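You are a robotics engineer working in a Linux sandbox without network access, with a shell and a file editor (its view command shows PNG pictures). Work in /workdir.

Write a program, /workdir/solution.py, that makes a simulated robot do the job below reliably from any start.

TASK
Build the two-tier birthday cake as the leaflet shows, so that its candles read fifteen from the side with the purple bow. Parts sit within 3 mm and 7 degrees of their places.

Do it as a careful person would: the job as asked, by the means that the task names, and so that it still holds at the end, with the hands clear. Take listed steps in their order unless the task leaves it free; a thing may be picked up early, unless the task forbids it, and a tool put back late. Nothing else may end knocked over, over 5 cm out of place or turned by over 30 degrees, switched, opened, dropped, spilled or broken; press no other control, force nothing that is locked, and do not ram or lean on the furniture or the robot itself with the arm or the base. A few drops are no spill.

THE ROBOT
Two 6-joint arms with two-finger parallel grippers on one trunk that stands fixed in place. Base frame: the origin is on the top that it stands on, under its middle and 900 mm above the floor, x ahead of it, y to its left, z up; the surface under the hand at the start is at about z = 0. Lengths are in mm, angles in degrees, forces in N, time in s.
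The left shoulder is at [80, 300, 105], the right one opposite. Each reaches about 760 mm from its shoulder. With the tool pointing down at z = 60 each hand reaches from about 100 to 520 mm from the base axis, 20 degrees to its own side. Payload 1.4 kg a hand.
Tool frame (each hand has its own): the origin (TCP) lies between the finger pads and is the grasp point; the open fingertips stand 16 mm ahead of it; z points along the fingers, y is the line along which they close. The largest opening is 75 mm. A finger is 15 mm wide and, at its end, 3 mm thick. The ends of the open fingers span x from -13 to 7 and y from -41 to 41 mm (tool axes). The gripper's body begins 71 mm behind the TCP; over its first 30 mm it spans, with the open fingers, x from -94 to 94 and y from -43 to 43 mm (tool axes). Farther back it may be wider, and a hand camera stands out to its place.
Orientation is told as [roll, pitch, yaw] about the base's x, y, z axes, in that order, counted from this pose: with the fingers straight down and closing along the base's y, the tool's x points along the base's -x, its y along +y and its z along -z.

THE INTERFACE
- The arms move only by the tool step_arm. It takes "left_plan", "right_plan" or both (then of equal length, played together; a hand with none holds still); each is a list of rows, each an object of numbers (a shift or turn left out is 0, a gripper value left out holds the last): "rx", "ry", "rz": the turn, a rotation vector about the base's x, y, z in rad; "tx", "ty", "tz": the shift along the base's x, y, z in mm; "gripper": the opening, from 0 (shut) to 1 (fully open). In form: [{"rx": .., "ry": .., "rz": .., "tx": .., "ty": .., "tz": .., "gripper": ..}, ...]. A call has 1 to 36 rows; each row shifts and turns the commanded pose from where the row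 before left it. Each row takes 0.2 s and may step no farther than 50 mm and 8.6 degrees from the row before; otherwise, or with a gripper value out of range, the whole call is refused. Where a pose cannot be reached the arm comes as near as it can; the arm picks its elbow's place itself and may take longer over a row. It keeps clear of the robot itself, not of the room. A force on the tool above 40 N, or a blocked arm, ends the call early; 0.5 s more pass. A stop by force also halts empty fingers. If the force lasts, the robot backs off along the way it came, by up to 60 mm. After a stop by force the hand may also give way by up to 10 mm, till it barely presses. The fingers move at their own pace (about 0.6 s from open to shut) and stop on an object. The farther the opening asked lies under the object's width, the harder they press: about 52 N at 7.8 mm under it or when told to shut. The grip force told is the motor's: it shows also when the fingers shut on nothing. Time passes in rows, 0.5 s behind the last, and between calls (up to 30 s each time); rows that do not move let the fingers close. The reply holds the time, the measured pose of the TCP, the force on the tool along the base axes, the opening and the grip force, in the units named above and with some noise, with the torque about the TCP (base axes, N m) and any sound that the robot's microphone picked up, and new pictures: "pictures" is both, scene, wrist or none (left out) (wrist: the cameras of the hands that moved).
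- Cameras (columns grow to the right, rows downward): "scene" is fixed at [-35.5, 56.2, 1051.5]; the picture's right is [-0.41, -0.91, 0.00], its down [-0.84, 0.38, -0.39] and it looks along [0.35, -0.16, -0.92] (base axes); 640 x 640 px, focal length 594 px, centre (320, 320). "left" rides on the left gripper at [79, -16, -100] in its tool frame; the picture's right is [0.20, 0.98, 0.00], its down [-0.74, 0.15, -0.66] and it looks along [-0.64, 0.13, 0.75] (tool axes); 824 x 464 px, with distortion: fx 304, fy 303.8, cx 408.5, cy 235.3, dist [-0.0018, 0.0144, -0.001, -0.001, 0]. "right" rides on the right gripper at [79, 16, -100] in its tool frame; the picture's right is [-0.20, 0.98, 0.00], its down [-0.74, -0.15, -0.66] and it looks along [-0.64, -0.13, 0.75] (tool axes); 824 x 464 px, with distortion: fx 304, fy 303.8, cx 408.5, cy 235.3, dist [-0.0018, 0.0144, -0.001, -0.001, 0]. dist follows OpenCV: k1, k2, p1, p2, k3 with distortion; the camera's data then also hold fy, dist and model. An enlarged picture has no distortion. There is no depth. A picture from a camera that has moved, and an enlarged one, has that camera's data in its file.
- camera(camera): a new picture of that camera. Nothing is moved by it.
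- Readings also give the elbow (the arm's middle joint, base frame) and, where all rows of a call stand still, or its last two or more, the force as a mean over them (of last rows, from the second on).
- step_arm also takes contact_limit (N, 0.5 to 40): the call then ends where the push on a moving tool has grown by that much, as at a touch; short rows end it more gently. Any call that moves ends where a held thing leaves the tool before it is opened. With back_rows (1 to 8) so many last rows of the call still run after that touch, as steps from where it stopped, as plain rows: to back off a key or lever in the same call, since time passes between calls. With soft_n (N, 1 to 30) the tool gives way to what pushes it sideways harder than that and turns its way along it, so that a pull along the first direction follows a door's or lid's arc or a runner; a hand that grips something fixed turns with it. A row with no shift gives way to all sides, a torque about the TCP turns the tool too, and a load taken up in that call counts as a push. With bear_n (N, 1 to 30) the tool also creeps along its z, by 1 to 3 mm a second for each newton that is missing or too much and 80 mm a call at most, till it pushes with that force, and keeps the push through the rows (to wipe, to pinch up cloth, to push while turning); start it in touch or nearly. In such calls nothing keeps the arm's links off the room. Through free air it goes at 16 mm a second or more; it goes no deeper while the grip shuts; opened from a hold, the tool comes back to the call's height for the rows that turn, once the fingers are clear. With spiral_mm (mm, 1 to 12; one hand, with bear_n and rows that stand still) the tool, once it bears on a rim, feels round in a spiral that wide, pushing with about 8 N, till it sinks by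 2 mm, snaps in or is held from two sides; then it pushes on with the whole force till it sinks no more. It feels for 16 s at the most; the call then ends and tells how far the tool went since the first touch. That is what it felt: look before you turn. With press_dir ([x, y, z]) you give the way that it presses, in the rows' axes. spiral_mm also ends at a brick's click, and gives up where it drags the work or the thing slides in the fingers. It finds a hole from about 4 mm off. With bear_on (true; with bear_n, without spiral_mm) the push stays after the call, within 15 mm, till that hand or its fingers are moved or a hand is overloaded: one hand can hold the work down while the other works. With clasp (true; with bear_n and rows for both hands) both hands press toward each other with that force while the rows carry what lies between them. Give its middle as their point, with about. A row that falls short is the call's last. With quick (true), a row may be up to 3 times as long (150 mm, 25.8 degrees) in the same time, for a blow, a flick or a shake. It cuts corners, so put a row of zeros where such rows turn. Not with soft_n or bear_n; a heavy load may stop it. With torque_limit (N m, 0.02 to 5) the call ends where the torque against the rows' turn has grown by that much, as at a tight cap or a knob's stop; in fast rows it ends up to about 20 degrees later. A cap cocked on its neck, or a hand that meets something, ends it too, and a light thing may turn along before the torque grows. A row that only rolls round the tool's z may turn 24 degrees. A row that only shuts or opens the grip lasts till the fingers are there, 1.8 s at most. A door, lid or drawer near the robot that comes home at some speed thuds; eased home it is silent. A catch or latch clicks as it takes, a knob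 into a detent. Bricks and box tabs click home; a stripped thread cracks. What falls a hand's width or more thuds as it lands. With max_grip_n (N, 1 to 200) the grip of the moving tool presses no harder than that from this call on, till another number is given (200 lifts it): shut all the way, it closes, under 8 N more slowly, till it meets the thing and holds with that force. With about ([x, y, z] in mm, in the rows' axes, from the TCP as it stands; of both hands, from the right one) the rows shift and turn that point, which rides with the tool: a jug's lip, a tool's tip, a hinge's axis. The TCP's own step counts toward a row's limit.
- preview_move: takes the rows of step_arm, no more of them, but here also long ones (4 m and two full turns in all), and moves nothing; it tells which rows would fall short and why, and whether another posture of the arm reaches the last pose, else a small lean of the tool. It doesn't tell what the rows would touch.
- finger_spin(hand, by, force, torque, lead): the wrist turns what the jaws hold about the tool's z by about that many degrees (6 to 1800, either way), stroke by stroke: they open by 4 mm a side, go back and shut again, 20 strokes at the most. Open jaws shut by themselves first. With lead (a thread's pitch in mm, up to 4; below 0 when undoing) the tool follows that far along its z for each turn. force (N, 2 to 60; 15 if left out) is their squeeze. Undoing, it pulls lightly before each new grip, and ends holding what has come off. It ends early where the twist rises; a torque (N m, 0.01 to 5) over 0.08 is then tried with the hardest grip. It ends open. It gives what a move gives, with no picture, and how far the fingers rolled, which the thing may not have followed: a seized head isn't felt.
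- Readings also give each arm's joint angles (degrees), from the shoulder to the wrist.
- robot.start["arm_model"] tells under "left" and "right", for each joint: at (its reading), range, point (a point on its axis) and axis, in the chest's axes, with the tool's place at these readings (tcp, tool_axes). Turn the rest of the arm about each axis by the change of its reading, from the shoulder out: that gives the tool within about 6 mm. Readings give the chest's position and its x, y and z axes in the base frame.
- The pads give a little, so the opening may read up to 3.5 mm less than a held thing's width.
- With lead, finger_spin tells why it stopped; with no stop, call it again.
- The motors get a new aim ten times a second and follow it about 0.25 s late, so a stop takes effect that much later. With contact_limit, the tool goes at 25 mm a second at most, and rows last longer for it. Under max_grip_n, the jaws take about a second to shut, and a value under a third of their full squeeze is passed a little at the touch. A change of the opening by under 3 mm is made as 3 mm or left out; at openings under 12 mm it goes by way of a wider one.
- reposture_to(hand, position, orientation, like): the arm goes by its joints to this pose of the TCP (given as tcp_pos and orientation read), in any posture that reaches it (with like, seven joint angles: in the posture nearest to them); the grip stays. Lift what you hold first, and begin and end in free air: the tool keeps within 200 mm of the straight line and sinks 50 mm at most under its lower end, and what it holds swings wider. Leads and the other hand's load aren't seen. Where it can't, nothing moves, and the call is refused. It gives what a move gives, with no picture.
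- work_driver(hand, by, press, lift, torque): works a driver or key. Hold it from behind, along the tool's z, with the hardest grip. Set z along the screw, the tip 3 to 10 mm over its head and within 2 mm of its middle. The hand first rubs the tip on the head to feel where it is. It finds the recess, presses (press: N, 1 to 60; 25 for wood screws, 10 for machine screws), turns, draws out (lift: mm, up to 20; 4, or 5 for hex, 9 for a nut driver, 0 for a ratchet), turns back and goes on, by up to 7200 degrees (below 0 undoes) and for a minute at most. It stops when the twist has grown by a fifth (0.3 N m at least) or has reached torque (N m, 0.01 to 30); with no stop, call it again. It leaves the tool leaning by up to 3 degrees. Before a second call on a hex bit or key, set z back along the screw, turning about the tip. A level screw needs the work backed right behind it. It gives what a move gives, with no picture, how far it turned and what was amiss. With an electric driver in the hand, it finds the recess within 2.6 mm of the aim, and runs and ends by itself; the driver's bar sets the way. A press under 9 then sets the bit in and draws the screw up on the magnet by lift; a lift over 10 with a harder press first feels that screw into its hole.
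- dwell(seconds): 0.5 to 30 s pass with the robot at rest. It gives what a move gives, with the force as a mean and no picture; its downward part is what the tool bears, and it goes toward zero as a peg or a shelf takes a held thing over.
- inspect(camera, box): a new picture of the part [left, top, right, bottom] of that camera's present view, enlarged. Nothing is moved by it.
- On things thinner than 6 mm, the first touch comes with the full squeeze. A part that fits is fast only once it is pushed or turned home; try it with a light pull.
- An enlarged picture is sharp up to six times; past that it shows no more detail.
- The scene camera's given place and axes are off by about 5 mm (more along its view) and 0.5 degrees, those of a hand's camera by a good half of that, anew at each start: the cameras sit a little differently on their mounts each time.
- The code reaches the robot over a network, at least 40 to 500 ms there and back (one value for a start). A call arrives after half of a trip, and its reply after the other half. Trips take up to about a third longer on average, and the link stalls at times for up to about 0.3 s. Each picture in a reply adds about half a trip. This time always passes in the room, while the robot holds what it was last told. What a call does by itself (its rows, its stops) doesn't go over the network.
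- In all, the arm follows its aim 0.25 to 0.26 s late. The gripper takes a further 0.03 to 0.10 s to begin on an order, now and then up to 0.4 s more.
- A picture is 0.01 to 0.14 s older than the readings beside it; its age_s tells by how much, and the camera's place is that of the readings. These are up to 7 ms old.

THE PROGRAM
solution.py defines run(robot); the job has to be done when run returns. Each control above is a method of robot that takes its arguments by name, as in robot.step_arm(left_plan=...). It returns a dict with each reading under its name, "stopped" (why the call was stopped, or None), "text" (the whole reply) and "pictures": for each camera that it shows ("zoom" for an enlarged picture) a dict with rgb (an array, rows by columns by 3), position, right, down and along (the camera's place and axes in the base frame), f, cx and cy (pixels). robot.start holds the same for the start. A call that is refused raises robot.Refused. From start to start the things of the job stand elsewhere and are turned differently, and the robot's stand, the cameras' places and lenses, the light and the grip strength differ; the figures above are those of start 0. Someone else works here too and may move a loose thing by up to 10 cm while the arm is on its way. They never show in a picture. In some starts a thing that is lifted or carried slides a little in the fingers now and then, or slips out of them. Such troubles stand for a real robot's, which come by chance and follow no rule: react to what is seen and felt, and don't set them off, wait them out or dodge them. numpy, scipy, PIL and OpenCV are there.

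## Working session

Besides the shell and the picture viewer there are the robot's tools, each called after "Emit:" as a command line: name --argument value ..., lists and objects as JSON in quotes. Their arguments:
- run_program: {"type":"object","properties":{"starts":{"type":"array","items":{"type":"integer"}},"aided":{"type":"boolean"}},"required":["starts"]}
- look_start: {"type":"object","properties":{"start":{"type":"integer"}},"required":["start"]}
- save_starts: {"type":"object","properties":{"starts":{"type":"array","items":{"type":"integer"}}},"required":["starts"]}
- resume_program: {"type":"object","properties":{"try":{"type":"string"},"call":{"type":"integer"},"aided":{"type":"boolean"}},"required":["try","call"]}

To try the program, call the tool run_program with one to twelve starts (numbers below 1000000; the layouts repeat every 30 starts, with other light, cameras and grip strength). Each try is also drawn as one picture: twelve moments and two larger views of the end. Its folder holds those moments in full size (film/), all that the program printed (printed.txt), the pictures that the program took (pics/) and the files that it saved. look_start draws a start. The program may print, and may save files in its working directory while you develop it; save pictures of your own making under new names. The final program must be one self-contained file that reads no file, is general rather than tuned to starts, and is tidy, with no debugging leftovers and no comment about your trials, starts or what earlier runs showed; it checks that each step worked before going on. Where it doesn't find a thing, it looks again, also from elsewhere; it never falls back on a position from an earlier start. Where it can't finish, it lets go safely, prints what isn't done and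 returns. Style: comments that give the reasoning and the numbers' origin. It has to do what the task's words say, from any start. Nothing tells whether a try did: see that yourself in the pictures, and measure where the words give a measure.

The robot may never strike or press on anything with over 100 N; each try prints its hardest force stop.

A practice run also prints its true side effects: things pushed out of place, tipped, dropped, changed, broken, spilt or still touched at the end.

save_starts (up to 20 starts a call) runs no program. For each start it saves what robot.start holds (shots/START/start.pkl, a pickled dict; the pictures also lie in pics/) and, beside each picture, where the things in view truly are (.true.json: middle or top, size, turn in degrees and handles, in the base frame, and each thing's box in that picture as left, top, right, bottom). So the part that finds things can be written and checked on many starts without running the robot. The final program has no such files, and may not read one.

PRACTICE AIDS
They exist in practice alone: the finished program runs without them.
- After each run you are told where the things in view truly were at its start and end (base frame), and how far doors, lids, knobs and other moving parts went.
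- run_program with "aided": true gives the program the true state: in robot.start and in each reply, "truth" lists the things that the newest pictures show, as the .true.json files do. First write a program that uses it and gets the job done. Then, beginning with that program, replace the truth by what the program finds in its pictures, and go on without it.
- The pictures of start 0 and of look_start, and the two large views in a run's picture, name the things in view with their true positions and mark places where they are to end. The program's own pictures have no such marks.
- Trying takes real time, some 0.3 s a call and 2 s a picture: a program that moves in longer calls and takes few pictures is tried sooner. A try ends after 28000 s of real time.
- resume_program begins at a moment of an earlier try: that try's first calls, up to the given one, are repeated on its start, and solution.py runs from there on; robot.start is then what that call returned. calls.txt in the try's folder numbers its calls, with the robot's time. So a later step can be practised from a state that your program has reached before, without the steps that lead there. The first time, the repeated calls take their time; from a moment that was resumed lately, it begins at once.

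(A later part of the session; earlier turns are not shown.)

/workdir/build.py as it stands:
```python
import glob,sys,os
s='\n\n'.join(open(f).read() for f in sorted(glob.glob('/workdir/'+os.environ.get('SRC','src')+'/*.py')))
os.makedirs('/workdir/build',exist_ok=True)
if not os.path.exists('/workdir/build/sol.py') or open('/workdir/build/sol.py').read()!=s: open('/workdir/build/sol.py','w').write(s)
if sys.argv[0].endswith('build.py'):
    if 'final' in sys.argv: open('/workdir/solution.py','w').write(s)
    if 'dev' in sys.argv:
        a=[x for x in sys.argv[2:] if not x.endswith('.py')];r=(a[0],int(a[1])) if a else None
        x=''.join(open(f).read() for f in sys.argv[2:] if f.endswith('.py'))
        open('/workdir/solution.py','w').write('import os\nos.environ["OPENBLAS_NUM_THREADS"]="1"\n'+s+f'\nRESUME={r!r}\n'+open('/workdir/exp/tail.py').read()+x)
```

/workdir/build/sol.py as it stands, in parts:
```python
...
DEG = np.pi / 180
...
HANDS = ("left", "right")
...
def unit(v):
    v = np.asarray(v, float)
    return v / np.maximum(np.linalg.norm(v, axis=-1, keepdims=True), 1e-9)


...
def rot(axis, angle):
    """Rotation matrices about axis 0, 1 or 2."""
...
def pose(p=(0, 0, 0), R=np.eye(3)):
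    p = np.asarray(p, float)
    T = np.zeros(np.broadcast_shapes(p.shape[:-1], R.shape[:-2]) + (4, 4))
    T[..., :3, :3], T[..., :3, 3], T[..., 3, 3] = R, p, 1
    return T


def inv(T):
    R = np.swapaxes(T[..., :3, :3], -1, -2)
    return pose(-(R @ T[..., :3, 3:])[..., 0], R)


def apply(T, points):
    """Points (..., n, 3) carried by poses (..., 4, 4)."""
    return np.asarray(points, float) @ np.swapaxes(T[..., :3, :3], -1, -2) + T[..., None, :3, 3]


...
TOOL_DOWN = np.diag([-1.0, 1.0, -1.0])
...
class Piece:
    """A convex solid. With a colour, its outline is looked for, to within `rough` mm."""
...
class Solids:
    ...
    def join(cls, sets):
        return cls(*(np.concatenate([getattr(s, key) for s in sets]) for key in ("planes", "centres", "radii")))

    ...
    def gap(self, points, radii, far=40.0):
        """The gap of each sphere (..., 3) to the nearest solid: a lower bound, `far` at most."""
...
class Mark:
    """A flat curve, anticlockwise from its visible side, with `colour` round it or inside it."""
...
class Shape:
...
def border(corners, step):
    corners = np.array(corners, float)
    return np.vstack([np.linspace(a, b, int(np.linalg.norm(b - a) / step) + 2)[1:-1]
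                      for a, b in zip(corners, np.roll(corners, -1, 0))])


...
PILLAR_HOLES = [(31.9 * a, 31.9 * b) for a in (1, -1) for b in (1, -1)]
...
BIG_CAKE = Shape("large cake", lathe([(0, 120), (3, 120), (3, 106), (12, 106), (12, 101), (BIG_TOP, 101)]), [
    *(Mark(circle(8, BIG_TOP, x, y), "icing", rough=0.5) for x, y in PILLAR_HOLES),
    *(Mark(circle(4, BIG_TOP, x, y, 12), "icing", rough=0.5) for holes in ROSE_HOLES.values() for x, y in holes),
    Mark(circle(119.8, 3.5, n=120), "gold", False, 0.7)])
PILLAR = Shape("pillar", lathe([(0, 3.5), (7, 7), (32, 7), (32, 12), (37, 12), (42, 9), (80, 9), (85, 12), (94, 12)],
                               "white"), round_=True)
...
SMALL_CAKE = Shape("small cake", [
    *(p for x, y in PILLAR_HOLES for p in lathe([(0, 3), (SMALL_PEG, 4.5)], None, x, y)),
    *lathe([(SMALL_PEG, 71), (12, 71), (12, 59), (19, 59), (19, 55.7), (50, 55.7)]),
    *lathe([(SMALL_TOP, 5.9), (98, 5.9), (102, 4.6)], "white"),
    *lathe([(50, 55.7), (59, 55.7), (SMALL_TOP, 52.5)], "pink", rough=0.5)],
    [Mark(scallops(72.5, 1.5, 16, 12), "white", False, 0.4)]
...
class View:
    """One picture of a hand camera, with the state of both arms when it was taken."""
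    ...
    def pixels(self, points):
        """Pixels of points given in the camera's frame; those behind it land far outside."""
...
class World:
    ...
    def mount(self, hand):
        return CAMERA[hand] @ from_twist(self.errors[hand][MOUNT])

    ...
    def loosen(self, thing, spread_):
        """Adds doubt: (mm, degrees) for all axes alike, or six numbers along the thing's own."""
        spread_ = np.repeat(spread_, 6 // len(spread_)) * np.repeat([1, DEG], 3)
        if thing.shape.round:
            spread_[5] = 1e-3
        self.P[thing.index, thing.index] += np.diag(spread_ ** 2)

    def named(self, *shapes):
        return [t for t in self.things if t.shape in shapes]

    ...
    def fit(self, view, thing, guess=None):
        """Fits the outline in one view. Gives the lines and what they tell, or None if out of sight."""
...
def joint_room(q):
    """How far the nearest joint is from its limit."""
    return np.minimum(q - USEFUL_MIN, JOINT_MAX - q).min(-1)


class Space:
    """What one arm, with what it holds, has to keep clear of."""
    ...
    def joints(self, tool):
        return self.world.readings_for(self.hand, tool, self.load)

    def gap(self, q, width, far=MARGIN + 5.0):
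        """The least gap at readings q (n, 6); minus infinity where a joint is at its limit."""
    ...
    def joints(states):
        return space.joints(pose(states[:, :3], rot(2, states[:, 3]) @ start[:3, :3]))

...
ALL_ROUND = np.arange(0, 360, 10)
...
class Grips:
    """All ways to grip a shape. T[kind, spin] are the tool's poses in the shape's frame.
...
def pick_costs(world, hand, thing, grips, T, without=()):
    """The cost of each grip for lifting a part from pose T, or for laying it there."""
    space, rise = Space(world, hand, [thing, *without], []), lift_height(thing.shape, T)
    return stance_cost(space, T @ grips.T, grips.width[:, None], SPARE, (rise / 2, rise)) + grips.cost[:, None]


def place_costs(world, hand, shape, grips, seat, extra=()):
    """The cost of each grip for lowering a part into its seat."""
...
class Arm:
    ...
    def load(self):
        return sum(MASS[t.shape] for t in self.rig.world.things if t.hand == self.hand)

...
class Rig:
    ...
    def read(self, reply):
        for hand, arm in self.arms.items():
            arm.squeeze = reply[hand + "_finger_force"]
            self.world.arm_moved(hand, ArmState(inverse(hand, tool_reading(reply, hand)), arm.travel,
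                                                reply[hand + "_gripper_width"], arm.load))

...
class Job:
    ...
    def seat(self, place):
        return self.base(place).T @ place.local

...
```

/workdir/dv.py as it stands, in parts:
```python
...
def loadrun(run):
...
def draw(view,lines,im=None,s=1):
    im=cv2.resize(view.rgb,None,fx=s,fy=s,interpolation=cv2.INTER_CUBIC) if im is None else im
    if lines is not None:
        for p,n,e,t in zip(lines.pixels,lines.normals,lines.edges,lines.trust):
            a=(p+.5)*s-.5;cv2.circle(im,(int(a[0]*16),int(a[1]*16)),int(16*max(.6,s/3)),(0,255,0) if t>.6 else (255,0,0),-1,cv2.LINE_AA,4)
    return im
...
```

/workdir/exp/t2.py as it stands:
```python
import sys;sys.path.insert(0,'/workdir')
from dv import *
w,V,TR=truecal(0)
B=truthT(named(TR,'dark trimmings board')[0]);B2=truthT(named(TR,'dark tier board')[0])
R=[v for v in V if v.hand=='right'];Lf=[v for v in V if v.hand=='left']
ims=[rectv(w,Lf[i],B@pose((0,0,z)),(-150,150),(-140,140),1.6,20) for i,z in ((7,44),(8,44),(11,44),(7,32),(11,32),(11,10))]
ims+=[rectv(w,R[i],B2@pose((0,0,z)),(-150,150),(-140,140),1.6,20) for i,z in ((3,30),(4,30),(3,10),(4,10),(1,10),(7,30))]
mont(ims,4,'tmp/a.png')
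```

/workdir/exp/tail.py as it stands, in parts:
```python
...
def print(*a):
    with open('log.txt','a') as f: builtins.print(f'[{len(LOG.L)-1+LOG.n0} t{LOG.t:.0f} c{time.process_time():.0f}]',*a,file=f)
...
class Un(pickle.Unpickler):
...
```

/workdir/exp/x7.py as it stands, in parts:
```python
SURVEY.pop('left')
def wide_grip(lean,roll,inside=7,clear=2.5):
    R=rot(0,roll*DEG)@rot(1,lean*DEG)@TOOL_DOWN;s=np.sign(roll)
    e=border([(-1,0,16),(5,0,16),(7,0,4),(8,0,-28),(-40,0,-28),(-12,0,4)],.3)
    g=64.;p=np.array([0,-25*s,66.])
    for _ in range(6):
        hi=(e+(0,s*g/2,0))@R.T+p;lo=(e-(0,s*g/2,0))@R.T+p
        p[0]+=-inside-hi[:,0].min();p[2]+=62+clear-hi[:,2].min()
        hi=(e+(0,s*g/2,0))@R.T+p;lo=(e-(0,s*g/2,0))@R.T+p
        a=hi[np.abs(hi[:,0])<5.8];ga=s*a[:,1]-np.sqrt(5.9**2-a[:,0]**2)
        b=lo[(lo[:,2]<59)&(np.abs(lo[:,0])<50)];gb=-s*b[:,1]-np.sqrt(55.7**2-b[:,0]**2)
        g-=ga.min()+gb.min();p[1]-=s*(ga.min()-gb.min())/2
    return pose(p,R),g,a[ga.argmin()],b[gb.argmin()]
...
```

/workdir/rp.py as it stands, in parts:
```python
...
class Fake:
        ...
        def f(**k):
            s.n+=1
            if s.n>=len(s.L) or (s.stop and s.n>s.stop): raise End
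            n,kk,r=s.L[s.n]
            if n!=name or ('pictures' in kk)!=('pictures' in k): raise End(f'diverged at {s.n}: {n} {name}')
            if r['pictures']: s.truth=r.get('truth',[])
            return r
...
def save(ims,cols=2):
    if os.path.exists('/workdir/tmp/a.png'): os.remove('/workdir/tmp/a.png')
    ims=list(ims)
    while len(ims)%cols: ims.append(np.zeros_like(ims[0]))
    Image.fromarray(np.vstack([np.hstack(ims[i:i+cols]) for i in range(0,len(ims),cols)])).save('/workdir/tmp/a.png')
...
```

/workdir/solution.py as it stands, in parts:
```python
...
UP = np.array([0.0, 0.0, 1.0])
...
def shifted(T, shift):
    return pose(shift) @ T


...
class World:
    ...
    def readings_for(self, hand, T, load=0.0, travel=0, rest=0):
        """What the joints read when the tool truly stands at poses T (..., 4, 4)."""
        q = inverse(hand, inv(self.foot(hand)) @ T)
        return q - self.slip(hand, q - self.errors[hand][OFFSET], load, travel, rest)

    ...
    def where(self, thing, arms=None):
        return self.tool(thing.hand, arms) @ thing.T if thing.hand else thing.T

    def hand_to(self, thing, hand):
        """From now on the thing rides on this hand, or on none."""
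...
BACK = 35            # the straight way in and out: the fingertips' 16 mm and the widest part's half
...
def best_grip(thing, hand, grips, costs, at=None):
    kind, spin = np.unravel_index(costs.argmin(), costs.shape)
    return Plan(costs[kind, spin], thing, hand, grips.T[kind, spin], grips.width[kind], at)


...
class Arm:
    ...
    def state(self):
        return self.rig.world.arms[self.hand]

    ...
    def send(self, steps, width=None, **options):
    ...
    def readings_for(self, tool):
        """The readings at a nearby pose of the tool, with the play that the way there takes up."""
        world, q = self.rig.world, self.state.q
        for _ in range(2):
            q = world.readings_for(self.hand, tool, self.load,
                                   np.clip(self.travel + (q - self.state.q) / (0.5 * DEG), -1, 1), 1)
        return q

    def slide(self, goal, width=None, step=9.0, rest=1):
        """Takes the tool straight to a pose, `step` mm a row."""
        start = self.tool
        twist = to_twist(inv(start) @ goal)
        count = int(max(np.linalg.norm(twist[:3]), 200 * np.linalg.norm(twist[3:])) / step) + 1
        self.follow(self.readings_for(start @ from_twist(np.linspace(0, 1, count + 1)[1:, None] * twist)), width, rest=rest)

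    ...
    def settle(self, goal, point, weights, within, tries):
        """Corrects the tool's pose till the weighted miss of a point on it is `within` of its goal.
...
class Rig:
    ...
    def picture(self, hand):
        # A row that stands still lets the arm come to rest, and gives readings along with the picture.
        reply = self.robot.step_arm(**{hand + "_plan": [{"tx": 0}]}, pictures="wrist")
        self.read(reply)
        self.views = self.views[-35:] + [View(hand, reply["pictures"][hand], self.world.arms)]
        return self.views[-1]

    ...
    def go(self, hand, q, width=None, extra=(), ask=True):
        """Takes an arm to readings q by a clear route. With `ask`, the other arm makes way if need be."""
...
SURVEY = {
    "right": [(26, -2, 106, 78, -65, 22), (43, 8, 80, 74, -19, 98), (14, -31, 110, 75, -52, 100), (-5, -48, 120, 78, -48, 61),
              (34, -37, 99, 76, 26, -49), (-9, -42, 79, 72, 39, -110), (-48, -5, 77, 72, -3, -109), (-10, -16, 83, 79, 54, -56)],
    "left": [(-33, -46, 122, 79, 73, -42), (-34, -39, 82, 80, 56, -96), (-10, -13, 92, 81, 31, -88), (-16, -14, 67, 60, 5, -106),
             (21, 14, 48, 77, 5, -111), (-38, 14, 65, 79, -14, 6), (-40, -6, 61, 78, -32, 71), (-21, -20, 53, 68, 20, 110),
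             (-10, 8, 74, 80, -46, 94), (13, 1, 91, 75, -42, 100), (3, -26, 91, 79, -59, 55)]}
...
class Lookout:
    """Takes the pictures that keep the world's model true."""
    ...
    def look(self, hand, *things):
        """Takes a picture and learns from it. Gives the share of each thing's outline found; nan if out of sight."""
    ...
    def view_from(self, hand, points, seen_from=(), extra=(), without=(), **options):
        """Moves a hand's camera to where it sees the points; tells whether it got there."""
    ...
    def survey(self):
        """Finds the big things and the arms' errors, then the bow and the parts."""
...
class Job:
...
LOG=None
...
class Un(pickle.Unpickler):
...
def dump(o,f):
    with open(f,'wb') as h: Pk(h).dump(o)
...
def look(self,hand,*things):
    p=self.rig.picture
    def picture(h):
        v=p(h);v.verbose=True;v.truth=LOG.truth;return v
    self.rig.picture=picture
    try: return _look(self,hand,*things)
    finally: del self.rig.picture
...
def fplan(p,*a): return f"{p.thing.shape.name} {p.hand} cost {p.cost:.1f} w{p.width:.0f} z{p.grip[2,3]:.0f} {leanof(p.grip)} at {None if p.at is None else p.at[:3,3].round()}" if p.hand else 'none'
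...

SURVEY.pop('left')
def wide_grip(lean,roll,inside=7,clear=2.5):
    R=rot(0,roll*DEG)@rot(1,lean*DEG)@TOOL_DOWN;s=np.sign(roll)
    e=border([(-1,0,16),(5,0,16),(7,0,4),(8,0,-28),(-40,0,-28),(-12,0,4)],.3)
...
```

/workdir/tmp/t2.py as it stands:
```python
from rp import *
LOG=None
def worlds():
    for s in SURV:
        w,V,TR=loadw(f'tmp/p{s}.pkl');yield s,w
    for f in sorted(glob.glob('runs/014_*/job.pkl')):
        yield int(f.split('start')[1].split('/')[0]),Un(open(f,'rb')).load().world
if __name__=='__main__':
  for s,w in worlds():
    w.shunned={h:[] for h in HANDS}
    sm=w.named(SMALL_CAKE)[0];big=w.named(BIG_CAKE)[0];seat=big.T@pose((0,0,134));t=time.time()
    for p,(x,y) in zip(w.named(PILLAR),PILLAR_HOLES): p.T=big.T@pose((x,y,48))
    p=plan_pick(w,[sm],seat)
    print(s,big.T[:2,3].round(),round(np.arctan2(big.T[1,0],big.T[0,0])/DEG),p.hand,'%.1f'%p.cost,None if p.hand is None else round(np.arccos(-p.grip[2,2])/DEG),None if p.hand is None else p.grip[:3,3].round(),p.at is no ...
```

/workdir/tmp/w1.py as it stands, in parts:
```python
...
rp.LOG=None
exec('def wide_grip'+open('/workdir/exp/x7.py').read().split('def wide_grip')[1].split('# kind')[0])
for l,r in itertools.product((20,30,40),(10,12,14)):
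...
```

```bash
cd /workdir; cat > tmp/w2.py <<'E'
import sys;sys.path.insert(0,'/workdir')
from rp import *
import rp,re
rp.LOG=None
ims=[]
for s,n in ((126,33),(126,52),(130,33),(130,54),(123,33),(125,33)):
    run=f'024_start{s}';L=loadrun(run);w=Un(open(f'/workdir/runs/{run}/w{n}.pkl','rb')).load();sm=w.named(SMALL_CAKE)[0]
    v=View('right',L[n][2]['pictures']['right'],w.arms);l=w.fit(v,sm);im=draw(v,l,None,1.0);wd=w.arms['right'].width
    for sg in (-1,1):
        P=np.array([(-40,0,-28),(-12,0,4),(-1,0,16),(5,0,16),(7,0,4),(8,0,-28)],float);P[:,1]=sg*(P[:,1]+wd/2)
        u=v.pixels(apply(inv(w.mount('right')),P));cv2.polylines(im,[(u*16).astype(np.int32)],False,(255,255,0),1,cv2.LINE_AA,4)
    ims.append(im[60:350,260:620])
    print(s,n,l.share,(l.twist*[1,1,1,57,57,57]).round(1),[(L[k][2]['right_gripper_width'],L[k][2]['right_finger_force'],L[k][2]['stopped'],np.round(L[k][2]['right_force']).tolist()) for k in range(n,n+3)])
save(ims,3)
E
python3 tmp/w2.py | cut -c1-420
```

```text
126 33 0.9090953019616651 [-0.4  0.6  0.  -0.1  0.  -0.1] [(74.9, 0.1, None, [0.0, 1.0, 0.0]), (60.1, 8.6, 'stopped in row 1 (right hand): the held thing left the tool; the commanded pose is now the measured one', [0.0, 0.0, -0.0]), (74.9, 0.1, None, [0.0, 0.0, 0.0])]
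126 52 0.9379908165091551 [ 1.   1.4 -0.1 -0.1 -0.1 -0.3] [(74.9, 0.1, None, [-0.0, 2.0, 1.0]), (58.0, 17.9, None, [0.0, 1.0, 1.0]), (59.4, 0.6, 'stopped in row 1 (right hand): the held thing left the tool; the commanded pose is now the measured one', [-1.0, 0.0, -0.0])]
130 33 0.9054110811460219 [ 0.1  0.4 -0.3 -0.1 -0.  -0.1] [(75.0, 0.0, None, [1.0, 0.0, -0.0]), (60.5, 6.3, 'stopped in row 1 (right hand): the held thing left the tool; the commanded pose is now the measured one', [0.0, 1.0, 1.0]), (75.0, 0.0, None, [-0.0, -1.0, -0.0])]
130 54 0.897728114186992 [ 0.1 -0.3 -0.3 -0.2 -0.  -0.1] [(74.9, 0.1, None, [1.0, -1.0, -1.0]), (56.6, 10.2, 'stopped in row 1 (right hand): the held thing left the tool; the commanded pose is now the measured one', [1.0, -2.0, 1.0]), (74.6, 0.0, None, [-0.0, 1.0, 0.0])]
123 33 0.9804581178677778 [-0.2  0.3  0.  -0.1 -0.1 -0. ] [(74.9, 0.2, None, [0.0, -2.0, 1.0]), (67.1, 5.1, None, [0.0, -2.0, 1.0]), (66.7, 4.1, None, [-1.0, -3.0, 1.0])]
125 33 0.8955670017604359 [-0.3  0.3  0.  -0.   0.  -0. ] [(74.7, 0.0, None, [-0.0, 1.0, 1.0]), (65.0, 4.8, None, [-1.0, 0.0, 1.0]), (65.0, 6.0, None, [-3.0, -0.0, 1.0])]
```

View /workdir/tmp/a.png

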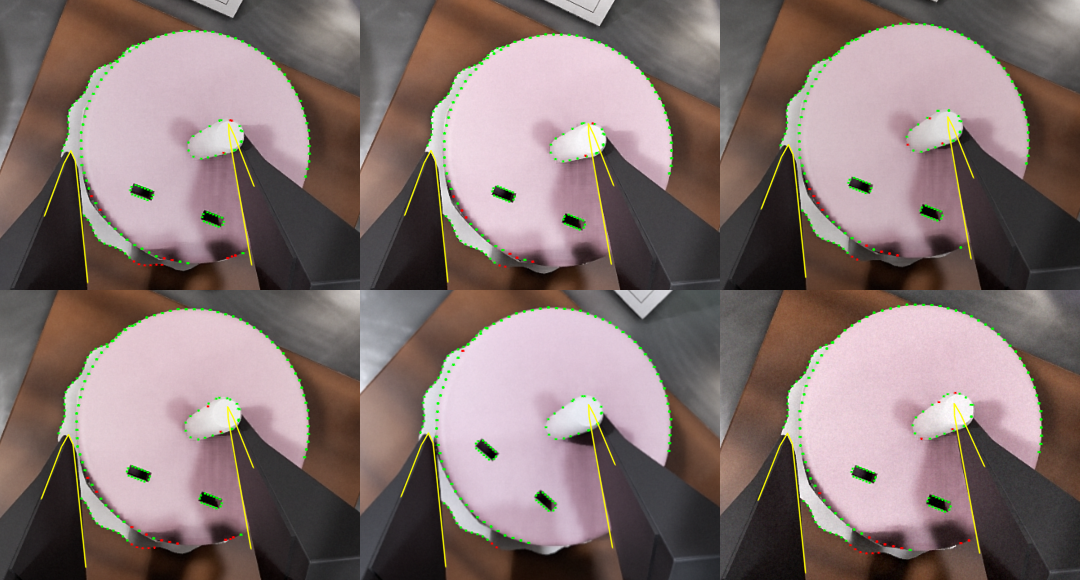

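```bash
cd /workdir; cat > tmp/w3.py <<'E'
import sys;sys.path.insert(0,'/workdir')
from rp import *
import rp,re
rp.LOG=None
run='024_start127';L=loadrun(run)
def sq(M):
    c=np.array([0,0,51.]);f=lambda p:(p-c)@M+c
    s=Shape('s',[Piece(f(p.corners),p.colour,p.rough) for p in SMALL_CAKE.pieces],[Mark(f(m.points),m.colour,m.hole,m.rough) for m in SMALL_CAKE.marks]);return s
for n in (39,41):
    w=Un(open(f'/workdir/runs/{run}/w{n}.pkl','rb')).load();sm=w.named(SMALL_CAKE)[0];v=View('right',L[n][2]['pictures']['right'],w.arms)
    d0=sm.T[1,:3];w.loosen(sm,(4,3));out=[]
    for tilt,r,b in itertools.product((0,1),(.8,.815,.83,.845,.86),(1,1.02,1.04,1.07)):
        d=unit(d0*(1,1,tilt));sm.looks=sq(b*np.eye(3)+(r-b)*np.outer(d,d));l=w.fit(v,sm)
        out.append((round(l.share,3),tilt,r,b,(l.twist*[1,1,1,57,57,57]).round(1).tolist(),round(float(np.sqrt(np.mean(np.minimum(l.edges**2,2)))),2)))
    print(d0.round(2))
    for o in sorted(out,reverse=True)[:5]: print(n,o)
    print(max(o for o in out if o[1]==0))
E
python3 tmp/w3.py
cat > tmp/w4.py <<'E'
exec(open('/workdir/tmp/t2.py').read().split("if __name__")[0].replace('from rp','import sys;sys.path.insert(0,"/workdir")\nfrom rp'))
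import rp;rp.LOG=None
exec('def wide_grip'+open('/workdir/exp/x7.py').read().split('def wide_grip')[1].split('# kind')[0])
GS={l:Grips([(pose(R=rot(2,a*DEG))@x[0])[None] for x in [wide_grip(l,r) for r in (12,-12)] for a in ALL_ROUND],[61]*72,[0]*72) for l in (40,30)}
for s,w in worlds():
    w.shunned={h:[] for h in HANDS}
    sm=w.named(SMALL_CAKE)[0];big=w.named(BIG_CAKE)[0];seat=big.T@pose((0,0,134))
    for p,(x,y) in zip(w.named(PILLAR),PILLAR_HOLES): p.T=big.T@pose((x,y,48))
    o=[]
    for l,g in GS.items():
        on={h:place_costs(w,h,SMALL_CAKE,g,seat)[:,0] for h in HANDS};pk={h:pick_costs(w,h,sm,g,sm.T)[:,0] for h in HANDS}
        o.append(f"l{l} "+' '.join(f"{h[0]} {(pk[h]+on[h]).min():.1f} (n{np.isfinite(pk[h]).sum()},{np.isfinite(on[h]).sum()},{np.isfinite(pk[h]+on[h]).sum()})" for h in HANDS))
    print(s,big.T[:2,3].round(),round(np.arctan2(big.T[1,0],big.T[0,0])/DEG),sm.T[:2,3].round(),' | '.join(o))
E
python3 tmp/w4.py
```

```text
[-0.48  0.85  0.2 ]
39 (0.769, 0, 0.8, 1, [-0.8, -3.4, 1.7, 0.4, -1.3, -1.2], 1.04)
39 (0.762, 0, 0.83, 1.02, [-1.6, -2.6, -2.5, -0.0, -0.8, -1.5], 0.98)
39 (0.74, 0, 0.83, 1.04, [-1.9, -2.5, -3.7, 0.5, -1.5, -1.1], 1.04)
39 (0.739, 0, 0.845, 1.04, [-1.5, -2.2, -4.8, 0.9, 0.1, 0.7], 0.99)
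39 (0.738, 0, 0.845, 1.07, [-1.0, -2.1, -5.9, 1.1, -0.0, -1.2], 1.06)
(0.769, 0, 0.8, 1, [-0.8, -3.4, 1.7, 0.4, -1.3, -1.2], 1.04)
[-0.48  0.85  0.2 ]
41 (0.773, 0, 0.815, 1.02, [0.2, -3.1, 0.5, 1.1, -0.1, -1.2], 1.03)
41 (0.765, 0, 0.8, 1.02, [0.4, -3.2, 1.6, 1.2, -0.0, -1.4], 1.05)
41 (0.761, 0, 0.8, 1, [-0.8, -3.2, 1.5, -0.0, -1.1, -1.4], 1.02)
41 (0.759, 0, 0.83, 1.02, [-1.5, -2.6, -2.6, 0.1, -0.7, -1.3], 0.97)
41 (0.749, 0, 0.845, 1.04, [-0.7, -2.5, -3.4, 1.0, -0.1, -1.0], 1.04)
(0.773, 0, 0.815, 1.02, [0.2, -3.1, 0.5, 1.1, -0.1, -1.2], 1.03)
0 [272. -94.] -179 [ 335. -387.] l40 l inf (n0,5,0) r inf (n17,5,0) | l30 l inf (n0,5,0) r inf (n20,4,0)
1 [291.  61.] 177 [ 316. -252.] l40 l inf (n2,7,0) r inf (n22,5,0) | l30 l inf (n2,6,0) r 4.9 (n24,5,1)
32 [291.  67.] 177 [ 316. -202.] l40 l 10.7 (n5,6,1) r inf (n18,5,0) | l30 l 6.5 (n5,6,1) r 4.6 (n19,5,1)
5 [ 293. -149.] 99 [ 325. -461.] l40 l inf (n0,4,0) r inf (n14,3,0) | l30 l inf (n0,2,0) r inf (n18,4,0)
6 [ 277. -161.] 173 [ 339. -425.] l40 l inf (n0,3,0) r 6.9 (n20,4,1) | l30 l inf (n0,3,0) r 3.9 (n22,4,1)
9 [276.  33.] -177 [ 317. -293.] l40 l inf (n0,6,0) r inf (n23,7,0) | l30 l inf (n0,5,0) r 4.7 (n26,6,2)
10 [ 283. -144.] 179 [ 334. -439.] l40 l inf (n0,4,0) r inf (n14,4,0) | l30 l inf (n0,3,0) r inf (n18,2,0)
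11 [ 303. -101.] -179 [ 331. -368.] l40 l inf (n0,4,0) r 4.6 (n18,6,1) | l30 l inf (n0,4,0) r 2.7 (n20,5,2)
12 [274. -69.] -178 [ 338. -326.] l40 l inf (n0,5,0) r 4.7 (n23,7,1) | l30 l inf (n0,5,0) r 2.4 (n23,6,2)
18 [298. -29.] 92 [ 319. -327.] l40 l inf (n0,4,0) r 4.1 (n22,8,2) | l30 l inf (n0,4,0) r 3.4 (n26,6,2)
20 [ 274. -149.] 5 [ 334. -411.] l40 l inf (n0,4,0) r inf (n18,3,0) | l30 l inf (n0,3,0) r 5.5 (n23,4,2)
24 [ 251. -149.] -178 [ 325. -443.] l40 l inf (n0,4,0) r inf (n15,2,0) | l30 l inf (n0,4,0) r inf (n18,1,0)
33 [203. -20.] -90 [ 332. -321.] l40 l inf (n0,4,0) r 1.1 (n18,4,1) | l30 l inf (n0,4,0) r 1.4 (n20,4,2)
34 [ 275. -124.] 176 [ 313. -437.] l40 l inf (n0,4,0) r inf (n11,6,0) | l30 l inf (n0,4,0) r inf (n19,5,0)
37 [ 275. -170.] -2 [ 312. -429.] l40 l inf (n0,4,0) r 4.0 (n20,3,1) | l30 l inf (n0,3,0) r 4.8 (n25,4,2)
38 [241.  29.] 177 [ 339. -225.] l40 l 2.8 (n3,5,2) r inf (n19,4,0) | l30 l 1.4 (n2,6,2) r 2.8 (n22,6,2)
43 [302. -39.] 175 [ 332. -349.] l40 l inf (n0,4,0) r inf (n19,6,0) | l30 l inf (n0,4,0) r 4.8 (n26,6,1)
44 [301. -62.] 176 [ 311. -348.] l40 l inf (n0,4,0) r inf (n15,5,0) | l30 l inf (n0,4,0) r 10.6 (n21,5,1)
53 [223. -30.] 172 [ 320. -324.] l40 l inf (n0,3,0) r inf (n19,4,0) | l30 l inf (n0,5,0) r inf (n22,4,0)
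55 [ 284. -155.] -178 [ 336. -413.] l40 l inf (n0,3,0) r 2.5 (n18,4,1) | l30 l inf (n0,3,0) r 1.7 (n22,4,2)
56 [213.   5.] -178 [ 326. -308.] l40 l inf (n0,6,0) r 3.4 (n19,4,1) | l30 l inf (n0,5,0) r 5.9 (n22,5,1)
57 [ 259. -166.] 176 [ 336. -425.] l40 l inf (n0,3,0) r inf (n14,2,0) | l30 l inf (n0,3,0) r inf (n18,1,0)
58 [ 276. -127.] -178 [ 339. -408.] l40 l inf (n0,4,0) r 4.7 (n19,6,1) | l30 l inf (n0,3,0) r 2.0 (n25,6,2)
59 [231. -54.] -10 [ 334. -342.] l40 l inf (n0,4,0) r 1.2 (n13,6,3) | l30 l inf (n0,6,0) r 1.2 (n24,5,2)
```

```bash
cd /workdir; cat > tmp/w5.py <<'E'
exec(open('/workdir/tmp/w4.py').read().split("for s,w in worlds():\n    w.sh")[0])
for s,w in worlds():
    if s not in (0,24,53): continue
    sm=w.named(SMALL_CAKE)[0];big=w.named(BIG_CAKE)[0];seat=big.T@pose((0,0,134));g=GS[40];w.shunned={h:[] for h in HANDS}
    for p,(x,y) in zip(w.named(PILLAR),PILLAR_HOLES): p.T=big.T@pose((x,y,48))
    sp=Space(w,'right',[sm],[]);pk=pick_costs(w,'right',sm,g,sm.T)[:,0];on=place_costs(w,'right',SMALL_CAKE,g,seat)[:,0]
    print(s,big.T[:2,3].round(),sm.T[:2,3].round(),round(np.arctan2(sm.T[1,0],sm.T[0,0])/DEG),round(np.arctan2(big.T[1,0],big.T[0,0])/DEG))
    for k in range(0,36,2 if s==0 else 3):
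        q=sp.joints(seat@g.T[k]);q2=sp.joints(sm.T@g.T[k])
        if joint_room(q)[0]>-15*DEG or joint_room(q2)[0]>0: print(' ',k*10,(q[0]/DEG).round().astype(int),sp.gap(q,66).round(),on[k].round(1),'| pick',(q2[0]/DEG).round().astype(int),sp.gap(q2,75).round(),pk[k].round(1))
E
python3 tmp/w5.py
```

```text
0 [272. -94.] [ 335. -387.] 179 -179
  0 [ 74  -5 107  76 -40 106] [25.] inf | pick [ -18  -41  158   23    2 -165] [-inf] inf
  40 [ 61 -36 130  51 -21 165] [-inf] inf | pick [ -48  -15  141   40   39 -100] [1.] inf
  60 [  41  -41  133   48    4 -164] [-inf] inf | pick [-50   2 126  57  41 -71] [20.] 0.0
  80 [  23  -34  129   54   28 -132] [-inf] inf | pick [-48  17 109  74  37 -49] [25.] 2.1
  100 [ 13 -18 118  68  40 -99] [25.] 1.8 | pick [-43  30  92  88  31 -31] [-inf] inf
  120 [ 11  -1 104  84  41 -70] [25.] inf | pick [-38  40  76 100  23 -18] [-inf] inf
  140 [ 13  14  88  99  38 -48] [-inf] inf | pick [-32  49  61 110  15  -6] [-inf] inf
  260 [ 50  61  14 146 -11  25] [-inf] inf | pick [  7  29  93  84 -34  62] [25.] inf
  280 [ 56  58  18 142 -19  36] [-inf] inf | pick [ 11  16 111  68 -39  81] [25.] 0.4
  300 [ 63  39  52 122 -27  49] [-inf] inf | pick [ 13   1 128  51 -41 104] [25.] 0.0
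  340 [ 72  11  91  92 -39  82] [-inf] inf | pick [  1 -33 154  24 -23 163] [-inf] inf
24 [ 251. -149.] [ 325. -443.] -173 -178
  0 [ 72 -16 116  80 -42 117] [-inf] inf | pick [ -39  -28  155   22   21 -135] [-inf] inf
  30 [ 61 -40 131  63 -27 165] [-inf] inf | pick [-54  -6 136  43  40 -89] [-5.] inf
  60 [  22  -46  133   61   17 -141] [-inf] inf | pick [-54  18 109  73  39 -49] [21.] 1.6
  90 [  0 -24 121  78  41 -87] [25.] inf | pick [-48  37  81  97  30 -21] [-inf] inf
  120 [  0   1 102  99  39 -48] [-inf] inf | pick [-40  53  53 116  17  -2] [-inf] inf
  270 [ 50  42  49 133 -19  40] [-inf] inf | pick [  3  16 112  66 -42  96] [25.] 0.1
  330 [ 68   7  95 100 -39  82] [-inf] inf | pick [ -12  -29  156   19  -17 -179] [-inf] inf
53 [223. -30.] [ 320. -324.] -177 172
  0 [ 84  17  83  94 -37  89] [-inf] inf | pick [   5  -49  160   30  -10 -173] [-inf] inf
  30 [ 85  -7 109  68 -38 126] [-inf] inf | pick [ -31  -39  156   35   32 -120] [-inf] inf
  60 [ 75 -29 127  48 -21 169] [-inf] inf | pick [-41  -9 137  53  43 -71] [22.] 0.0
  90 [  49  -35  131   46   15 -147] [-inf] inf | pick [-38  14 114  75  38 -37] [25.] 2.4
  120 [  31  -17  118   62   40 -100] [25.] 1.2 | pick [-30  30  92  92  27 -14] [-inf] inf
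  150 [ 28   7  95  88  43 -57] [-inf] inf | pick [-20  42  73 105  15   3] [-inf] inf
  270 [ 59  62  14 145  -4  26] [-inf] inf | pick [ 21  23 102  82 -32  68] [25.] inf
  300 [ 69  61  14 143 -17  43] [-inf] inf | pick [ 28   4 125  61 -39  97] [25.] 0.0
```

```bash
cd /workdir; cat > tmp/w6.py <<'E'
exec(open('/workdir/tmp/w4.py').read().split("GS=")[0])
def wide_grip(lean,roll,inside=7,clear=2.5):
    R=rot(0,roll*DEG)@rot(1,lean*DEG)@TOOL_DOWN;s=np.sign(roll);f=np.sign(lean)
    e=border([(-1,0,16),(5,0,16),(7,0,4),(8,0,-28),(-40,0,-28),(-12,0,4)],.2)
    g=64.;p=np.array([0,-25*s,66.])
    for _ in range(6):
        hi=(e+(0,s*g/2,0))@R.T+p
        p[0]+=f*(-inside-(f*hi[hi[:,2]<hi[:,2].min()+7,0]).min());p[2]+=62+clear-hi[:,2].min()
        hi=(e+(0,s*g/2,0))@R.T+p;lo=(e-(0,s*g/2,0))@R.T+p
        a=hi[(np.abs(hi[:,0])<5.8)&(hi[:,2]<99)];ga=s*a[:,1]-np.sqrt(5.9**2-a[:,0]**2)
        b=lo[(lo[:,2]<59)&(np.abs(lo[:,0])<50)];gb=-s*b[:,1]-np.sqrt(55.7**2-b[:,0]**2)
        g-=ga.min()+gb.min();p[1]-=s*(ga.min()-gb.min())/2
    return pose(p,R),g,a[ga.argmin()],b[gb.argmin()]
if __name__=='__main__' and len(sys.argv)>1:
  for l,i in itertools.product((-50,-55,-60,-65,-70,20,30),(1,3,5)):
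    T,g,a,b=wide_grip(l,12,i);print(l,i,T[:3,3].round(1),round(g,1),a.round(1),b.round(1),'h',round(a[2]-b[2]),'cam',apply(T,[(102,0,-96),(79,0,-100)])[:,::2].round().tolist())
  GS={l:Grips([(pose(R=rot(2,a*DEG))@x[0])[None] for x in [wide_grip(l,r,4) for r in (12,-12)] for a in ALL_ROUND],[61]*72,[0]*72) for l in (-50,-55,-60,-65)}
  for s,w in worlds():
    w.shunned={h:[] for h in HANDS}
    sm=w.named(SMALL_CAKE)[0];big=w.named(BIG_CAKE)[0];seat=big.T@pose((0,0,134))
    for p,(x,y) in zip(w.named(PILLAR),PILLAR_HOLES): p.T=big.T@pose((x,y,48))
    o=[];h='right'
    for l,g in GS.items():
        on=place_costs(w,h,SMALL_CAKE,g,seat)[:,0];pk=pick_costs(w,h,sm,g,sm.T)[:,0]
        o.append(f"{(pk+on).min():.1f} ({np.isfinite(pk).sum()},{np.isfinite(on).sum()},{np.isfinite(pk+on).sum()})")
    print(s,round(np.arctan2(big.T[1,0],big.T[0,0])/DEG),sm.T[:2,3].round(),' | '.join(o))
E
python3 tmp/w6.py 1
```

```text
-50 1 [-11.9 -24.6  71. ] 69.3 [-3.4  4.9 99. ] [ -2.7 -55.6  50.1] h 49 cam [[-151.0, 55.0], [-139.0, 75.0]]
-50 3 [ -9.9 -24.2  70.9] 70.3 [-1.4  5.7 99. ] [ -1.  -55.7  49.9] h 49 cam [[-149.0, 55.0], [-137.0, 75.0]]
-50 5 [ -7.9 -24.2  70.9] 70.4 [ 0.6  5.9 99. ] [  1.  -55.7  49.9] h 49 cam [[-147.0, 55.0], [-135.0, 75.0]]
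-55 1 [-12.6 -25.6  70.4] 67.0 [-3.8  4.5 90.1] [ -2.6 -55.6  50.6] h 40 cam [[-150.0, 43.0], [-140.0, 63.0]]
-55 3 [-10.6 -24.8  70.2] 68.8 [-3.8  4.5 98. ] [ -0.6 -55.7  50.2] h 48 cam [[-148.0, 42.0], [-138.0, 63.0]]
-55 5 [ -8.6 -24.2  70.1] 70.1 [-2.1  5.5 99. ] [  1.4 -55.7  49.9] h 49 cam [[-146.0, 42.0], [-136.0, 63.0]]
-60 1 [-13.3 -26.   69.6] 65.9 [-3.2  4.9 82.8] [ -2.1 -55.7  50.8] h 32 cam [[-147.0, 30.0], [-139.0, 52.0]]
-60 3 [-11.3 -25.4  69.5] 67.3 [-3.1  5.  88.2] [ -0.1 -55.7  50.5] h 38 cam [[-145.0, 30.0], [-137.0, 51.0]]
-60 5 [ -9.3 -24.7  69.4] 68.5 [-3.1  5.  93.9] [  1.9 -55.7  50.3] h 44 cam [[-143.0, 30.0], [-135.0, 51.0]]
-65 1 [-13.8 -26.   68.7] 65.4 [-2.6  5.3 78.6] [ -1.7 -55.7  50.9] h 28 cam [[-144.0, 18.0], [-138.0, 40.0]]
-65 3 [-11.8 -25.6  68.6] 66.4 [-2.6  5.3 83.2] [  0.3 -55.7  50.7] h 33 cam [[-142.0, 18.0], [-136.0, 40.0]]
-65 5 [ -9.8 -25.   68.5] 67.3 [-2.5  5.3 87.5] [  2.3 -55.7  50.5] h 37 cam [[-140.0, 18.0], [-134.0, 40.0]]
-70 1 [-14.3 -26.   67.7] 65.1 [-2.2  5.5 76.2] [ -1.2 -55.7  51. ] h 25 cam [[-139.0, 6.0], [-135.0, 28.0]]
-70 3 [-12.3 -25.6  67.6] 65.9 [-2.2  5.5 79.8] [  0.8 -55.7  50.8] h 29 cam [[-137.0, 6.0], [-133.0, 28.0]]
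-70 5 [-10.3 -25.2  67.5] 66.6 [-2.2  5.5 83.6] [  2.2 -55.7  50.8] h 33 cam [[-135.0, 6.0], [-131.0, 28.0]]
20 1 [  9.1 -26.4  72.6] 66.1 [ 3.2  5.  84.1] [  4.2 -55.5  50.8] h 33 cam [[-54.0, 195.0], [-31.0, 191.0]]
20 3 [  7.1 -25.8  72.5] 67.5 [ 3.2  5.  90. ] [  2.4 -55.6  50.5] h 40 cam [[-56.0, 195.0], [-33.0, 191.0]]
20 5 [  5.1 -25.2  72.3] 68.9 [ 3.2  5.  95.9] [  0.4 -55.7  50.2] h 46 cam [[-58.0, 195.0], [-35.0, 191.0]]
30 1 [ 11.3 -26.8  71.7] 64.9 [ 2.8  5.2 77.6] [  4.  -55.6  51. ] h 27 cam [[-29.0, 203.0], [-7.0, 195.0]]
30 3 [  9.3 -26.4  71.6] 65.9 [ 2.1  5.5 80.2] [  2.  -55.7  50.8] h 29 cam [[-31.0, 203.0], [-9.0, 195.0]]
30 5 [  7.3 -26.   71.5] 66.8 [ 2.1  5.5 83.8] [  0.3 -55.7  50.6] h 33 cam [[-33.0, 203.0], [-11.0, 195.0]]
0 -179 [ 335. -387.] 0.5 (27,22,13) | 0.5 (15,22,6) | 0.6 (13,21,5) | 0.7 (12,20,5)
1 177 [ 316. -252.] 0.5 (23,24,12) | 0.5 (15,26,10) | 0.6 (13,26,8) | 0.7 (12,26,8)
32 177 [ 316. -202.] 0.5 (22,24,15) | 0.5 (16,25,11) | 0.6 (13,26,11) | 0.7 (11,25,10)
5 99 [ 325. -461.] inf (23,20,0) | inf (18,21,0) | inf (15,21,0) | inf (14,20,0)
6 173 [ 339. -425.] 0.5 (21,19,9) | 0.5 (10,20,5) | 0.6 (7,20,3) | 0.8 (5,17,2)
9 -177 [ 317. -293.] 0.5 (27,24,14) | 0.5 (17,24,10) | 0.6 (13,26,8) | 0.7 (11,26,6)
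10 179 [ 334. -439.] 0.5 (25,20,10) | 0.6 (16,20,4) | 0.6 (10,21,3) | 0.7 (9,20,3)
11 -179 [ 331. -368.] 0.5 (18,23,11) | 0.5 (11,23,6) | 0.6 (10,23,6) | 0.7 (8,22,4)
12 -178 [ 338. -326.] 0.5 (22,24,15) | 0.5 (12,24,9) | 0.6 (8,22,6) | 0.7 (8,22,6)
18 92 [ 319. -327.] inf (19,25,0) | inf (12,25,0) | inf (11,25,0) | inf (9,25,0)
20 5 [ 334. -411.] inf (15,20,0) | inf (10,20,0) | inf (9,20,0) | inf (8,20,0)
24 -178 [ 325. -443.] 0.5 (21,18,6) | 0.6 (12,17,3) | 1.3 (9,18,2) | 2.6 (6,18,1)
33 -90 [ 332. -321.] 0.5 (24,18,14) | 0.5 (16,19,8) | 0.6 (14,19,8) | 0.7 (12,19,6)
34 176 [ 313. -437.] 0.5 (20,21,4) | 0.6 (16,21,3) | 0.6 (14,21,2) | 0.8 (11,20,2)
37 -2 [ 312. -429.] inf (12,19,0) | inf (10,19,0) | inf (6,18,0) | inf (4,17,0)
38 177 [ 339. -225.] 0.5 (21,21,10) | 0.5 (11,20,7) | 0.6 (7,21,6) | 0.7 (7,18,3)
43 175 [ 332. -349.] 0.5 (22,24,10) | 0.5 (16,24,7) | 0.6 (15,25,7) | 0.7 (13,24,6)
44 176 [ 311. -348.] 0.5 (17,24,7) | 0.5 (12,24,5) | 0.6 (11,23,4) | 0.7 (9,24,3)
53 172 [ 320. -324.] 0.5 (20,20,7) | 0.5 (15,20,6) | 0.6 (13,19,6) | 0.7 (11,19,5)
55 -178 [ 336. -413.] 0.5 (13,21,9) | 0.5 (10,21,7) | 0.6 (8,20,5) | 0.7 (7,20,5)
56 -178 [ 326. -308.] 0.5 (24,19,3) | 1.3 (17,20,2) | 1.9 (16,19,2) | 3.2 (9,17,1)
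57 176 [ 336. -425.] 0.5 (20,19,10) | 0.5 (10,18,6) | 0.6 (7,18,4) | 0.7 (6,18,4)
58 -178 [ 339. -408.] 0.5 (22,22,10) | 0.5 (8,22,3) | 1.3 (7,20,3) | 2.8 (5,20,2)
59 -10 [ 334. -342.] 0.7 (23,22,5) | 1.3 (16,22,4) | 5.5 (12,21,2) | 7.6 (10,19,1)
```

```bash
cd /workdir; grep -n "^TABLE" src/*.py; python3 - <<'E'
s=open('/workdir/tmp/w6.py').read()
wg='def wide_grip'+s.split('def wide_grip')[1].split('if __name__')[0]
open('/workdir/exp/x8.py','w').write('''
SURVEY.pop('left')
'''+wg+'''
VAR=[(40,7),(30,4),(-50,3),(-60,3),(-65,4),(-30,3)]
def _run(robot):
    s=int(os.getcwd().split('start')[-1]);k=STARTS.index(s);lean,inside=VAR[k%6];us=[[12.5,12.5,11,9.5,12.5],[14.5,14.5,12.5,11,14.5]][k//6]
    Lookout.find_bow=lambda *a:None
    cv=Lookout.cover;Lookout.cover=lambda self,lo,hi,n:cv(self,lo,hi,1) if lo[1]<-600 else None
    fm=Lookout.find_missing;Lookout.find_missing=lambda self,lo,hi:fm(self,(110,-620,lo[2]),(400,-100,hi[2]))
    job=Job(robot);job.eyes.survey();w=job.world;rig=job.rig;sm=w.named(SMALL_CAKE)[0];h='right';arm=job.arms[h]
    G=[wide_grip(lean,r,inside) for r in (12,-12)];print('VAR',lean,inside,G[0][1:])
    g=Grips([(pose(R=rot(2,a*DEG))@x[0])[None] for x in G for a in ALL_ROUND],[61]*72,[0]*72);width=G[0][1]
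    def shot(tag):
        v=rig.picture(h);r=LOG.L[-1][2];t=[t for t in r['truth'] if t['name']=='small pink cake']
        vv=rig.views;rig.views=[];dump(w,f'w{len(LOG.L)-1}.pkl');rig.views=vv
        print('shot',tag,r[h+'_gripper_width'],r[h+'_finger_force'],np.round(r[h+'_tcp_pos']),[(x['centre'],x['tilt'],x['yaw']) for x in t])
    W=np.diag([1,1,1,25,25,25])
    for k,u in enumerate(us):
        w.loosen(sm,(3,3,.3,.2,.2,3))
        if lean<0 or k==0:
            job.eyes.view_from(h,apply(sm.T,SMALL_CAKE.skin),without=[sm],rise=(40,70),distance=(170,240));job.eyes.look(h,sm)
        c=pick_costs(w,h,sm,g,sm.T)+np.where(np.arange(72)//36==k%2,0,3)[:,None]
        p=best_grip(sm,h,g,c);print(fplan(p))
        def tool(b):
            T=sm.T@p.grip;y=unit(T[:3,1]*(1,1,0));o=-T[:3,2];return shifted(T,b*unit(o-y*(o@y)))
        rig.go(h,w.readings_for(h,tool(BACK+5)),75)
        for b in (20,0):
            job.eyes.look(h,sm);arm.slide(tool(b),75);arm.settle(tool(b),np.zeros(3),W,2.5 if b else 1,4)
        t='';T0=sm.T.copy();start=arm.tool
        shot('free')
        for o in width-u+3.2*np.arange(4,-1,-1):
            try: arm.send(np.zeros((3,6)),o,max_grip_n=200)
            except Setback: t+='!'
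            t+=f' {arm.state.width}/{arm.squeeze:.1f}'
        for i in range(2):
            try: arm.send(np.zeros((3,6)))
            except Setback: t+='!'
            t+=f' ({arm.state.width}/{arm.squeeze:.1f})'
        print(f'SHUT u{u} ask {width-u:.1f}:',t)
        try:
            w.hand_to(sm,h);arm.slide(shifted(arm.tool,16*UP),step=5);shot('up')
            top=arm.tool;arm.slide(shifted(top,(0,10,8)),step=13,rest=0);arm.slide(top,step=13)
            LOG.dwell(seconds=4);shot('dwelt');arm.slide(shifted(start,-1*UP),step=5)
        except Setback as e: pass
        w.hand_to(sm,None);sm.T=T0
        for _ in range(2):
            with contextlib.suppress(Setback): arm.send(np.zeros((3,6)),75)
        arm.slide(tool(BACK+5))
    print('end')
STARTS=[150,151,153,154,155,156,157,158,159,160,161,162]
''')
E
python3 build.py dev exp/x8.py; python3 -c "import ast;ast.parse(open('solution.py').read())"
```

```text
src/d_find.py:282:TABLE = (70, -660, 6), (740, 580, 100)      # the box in which loose things can lie within reach
```

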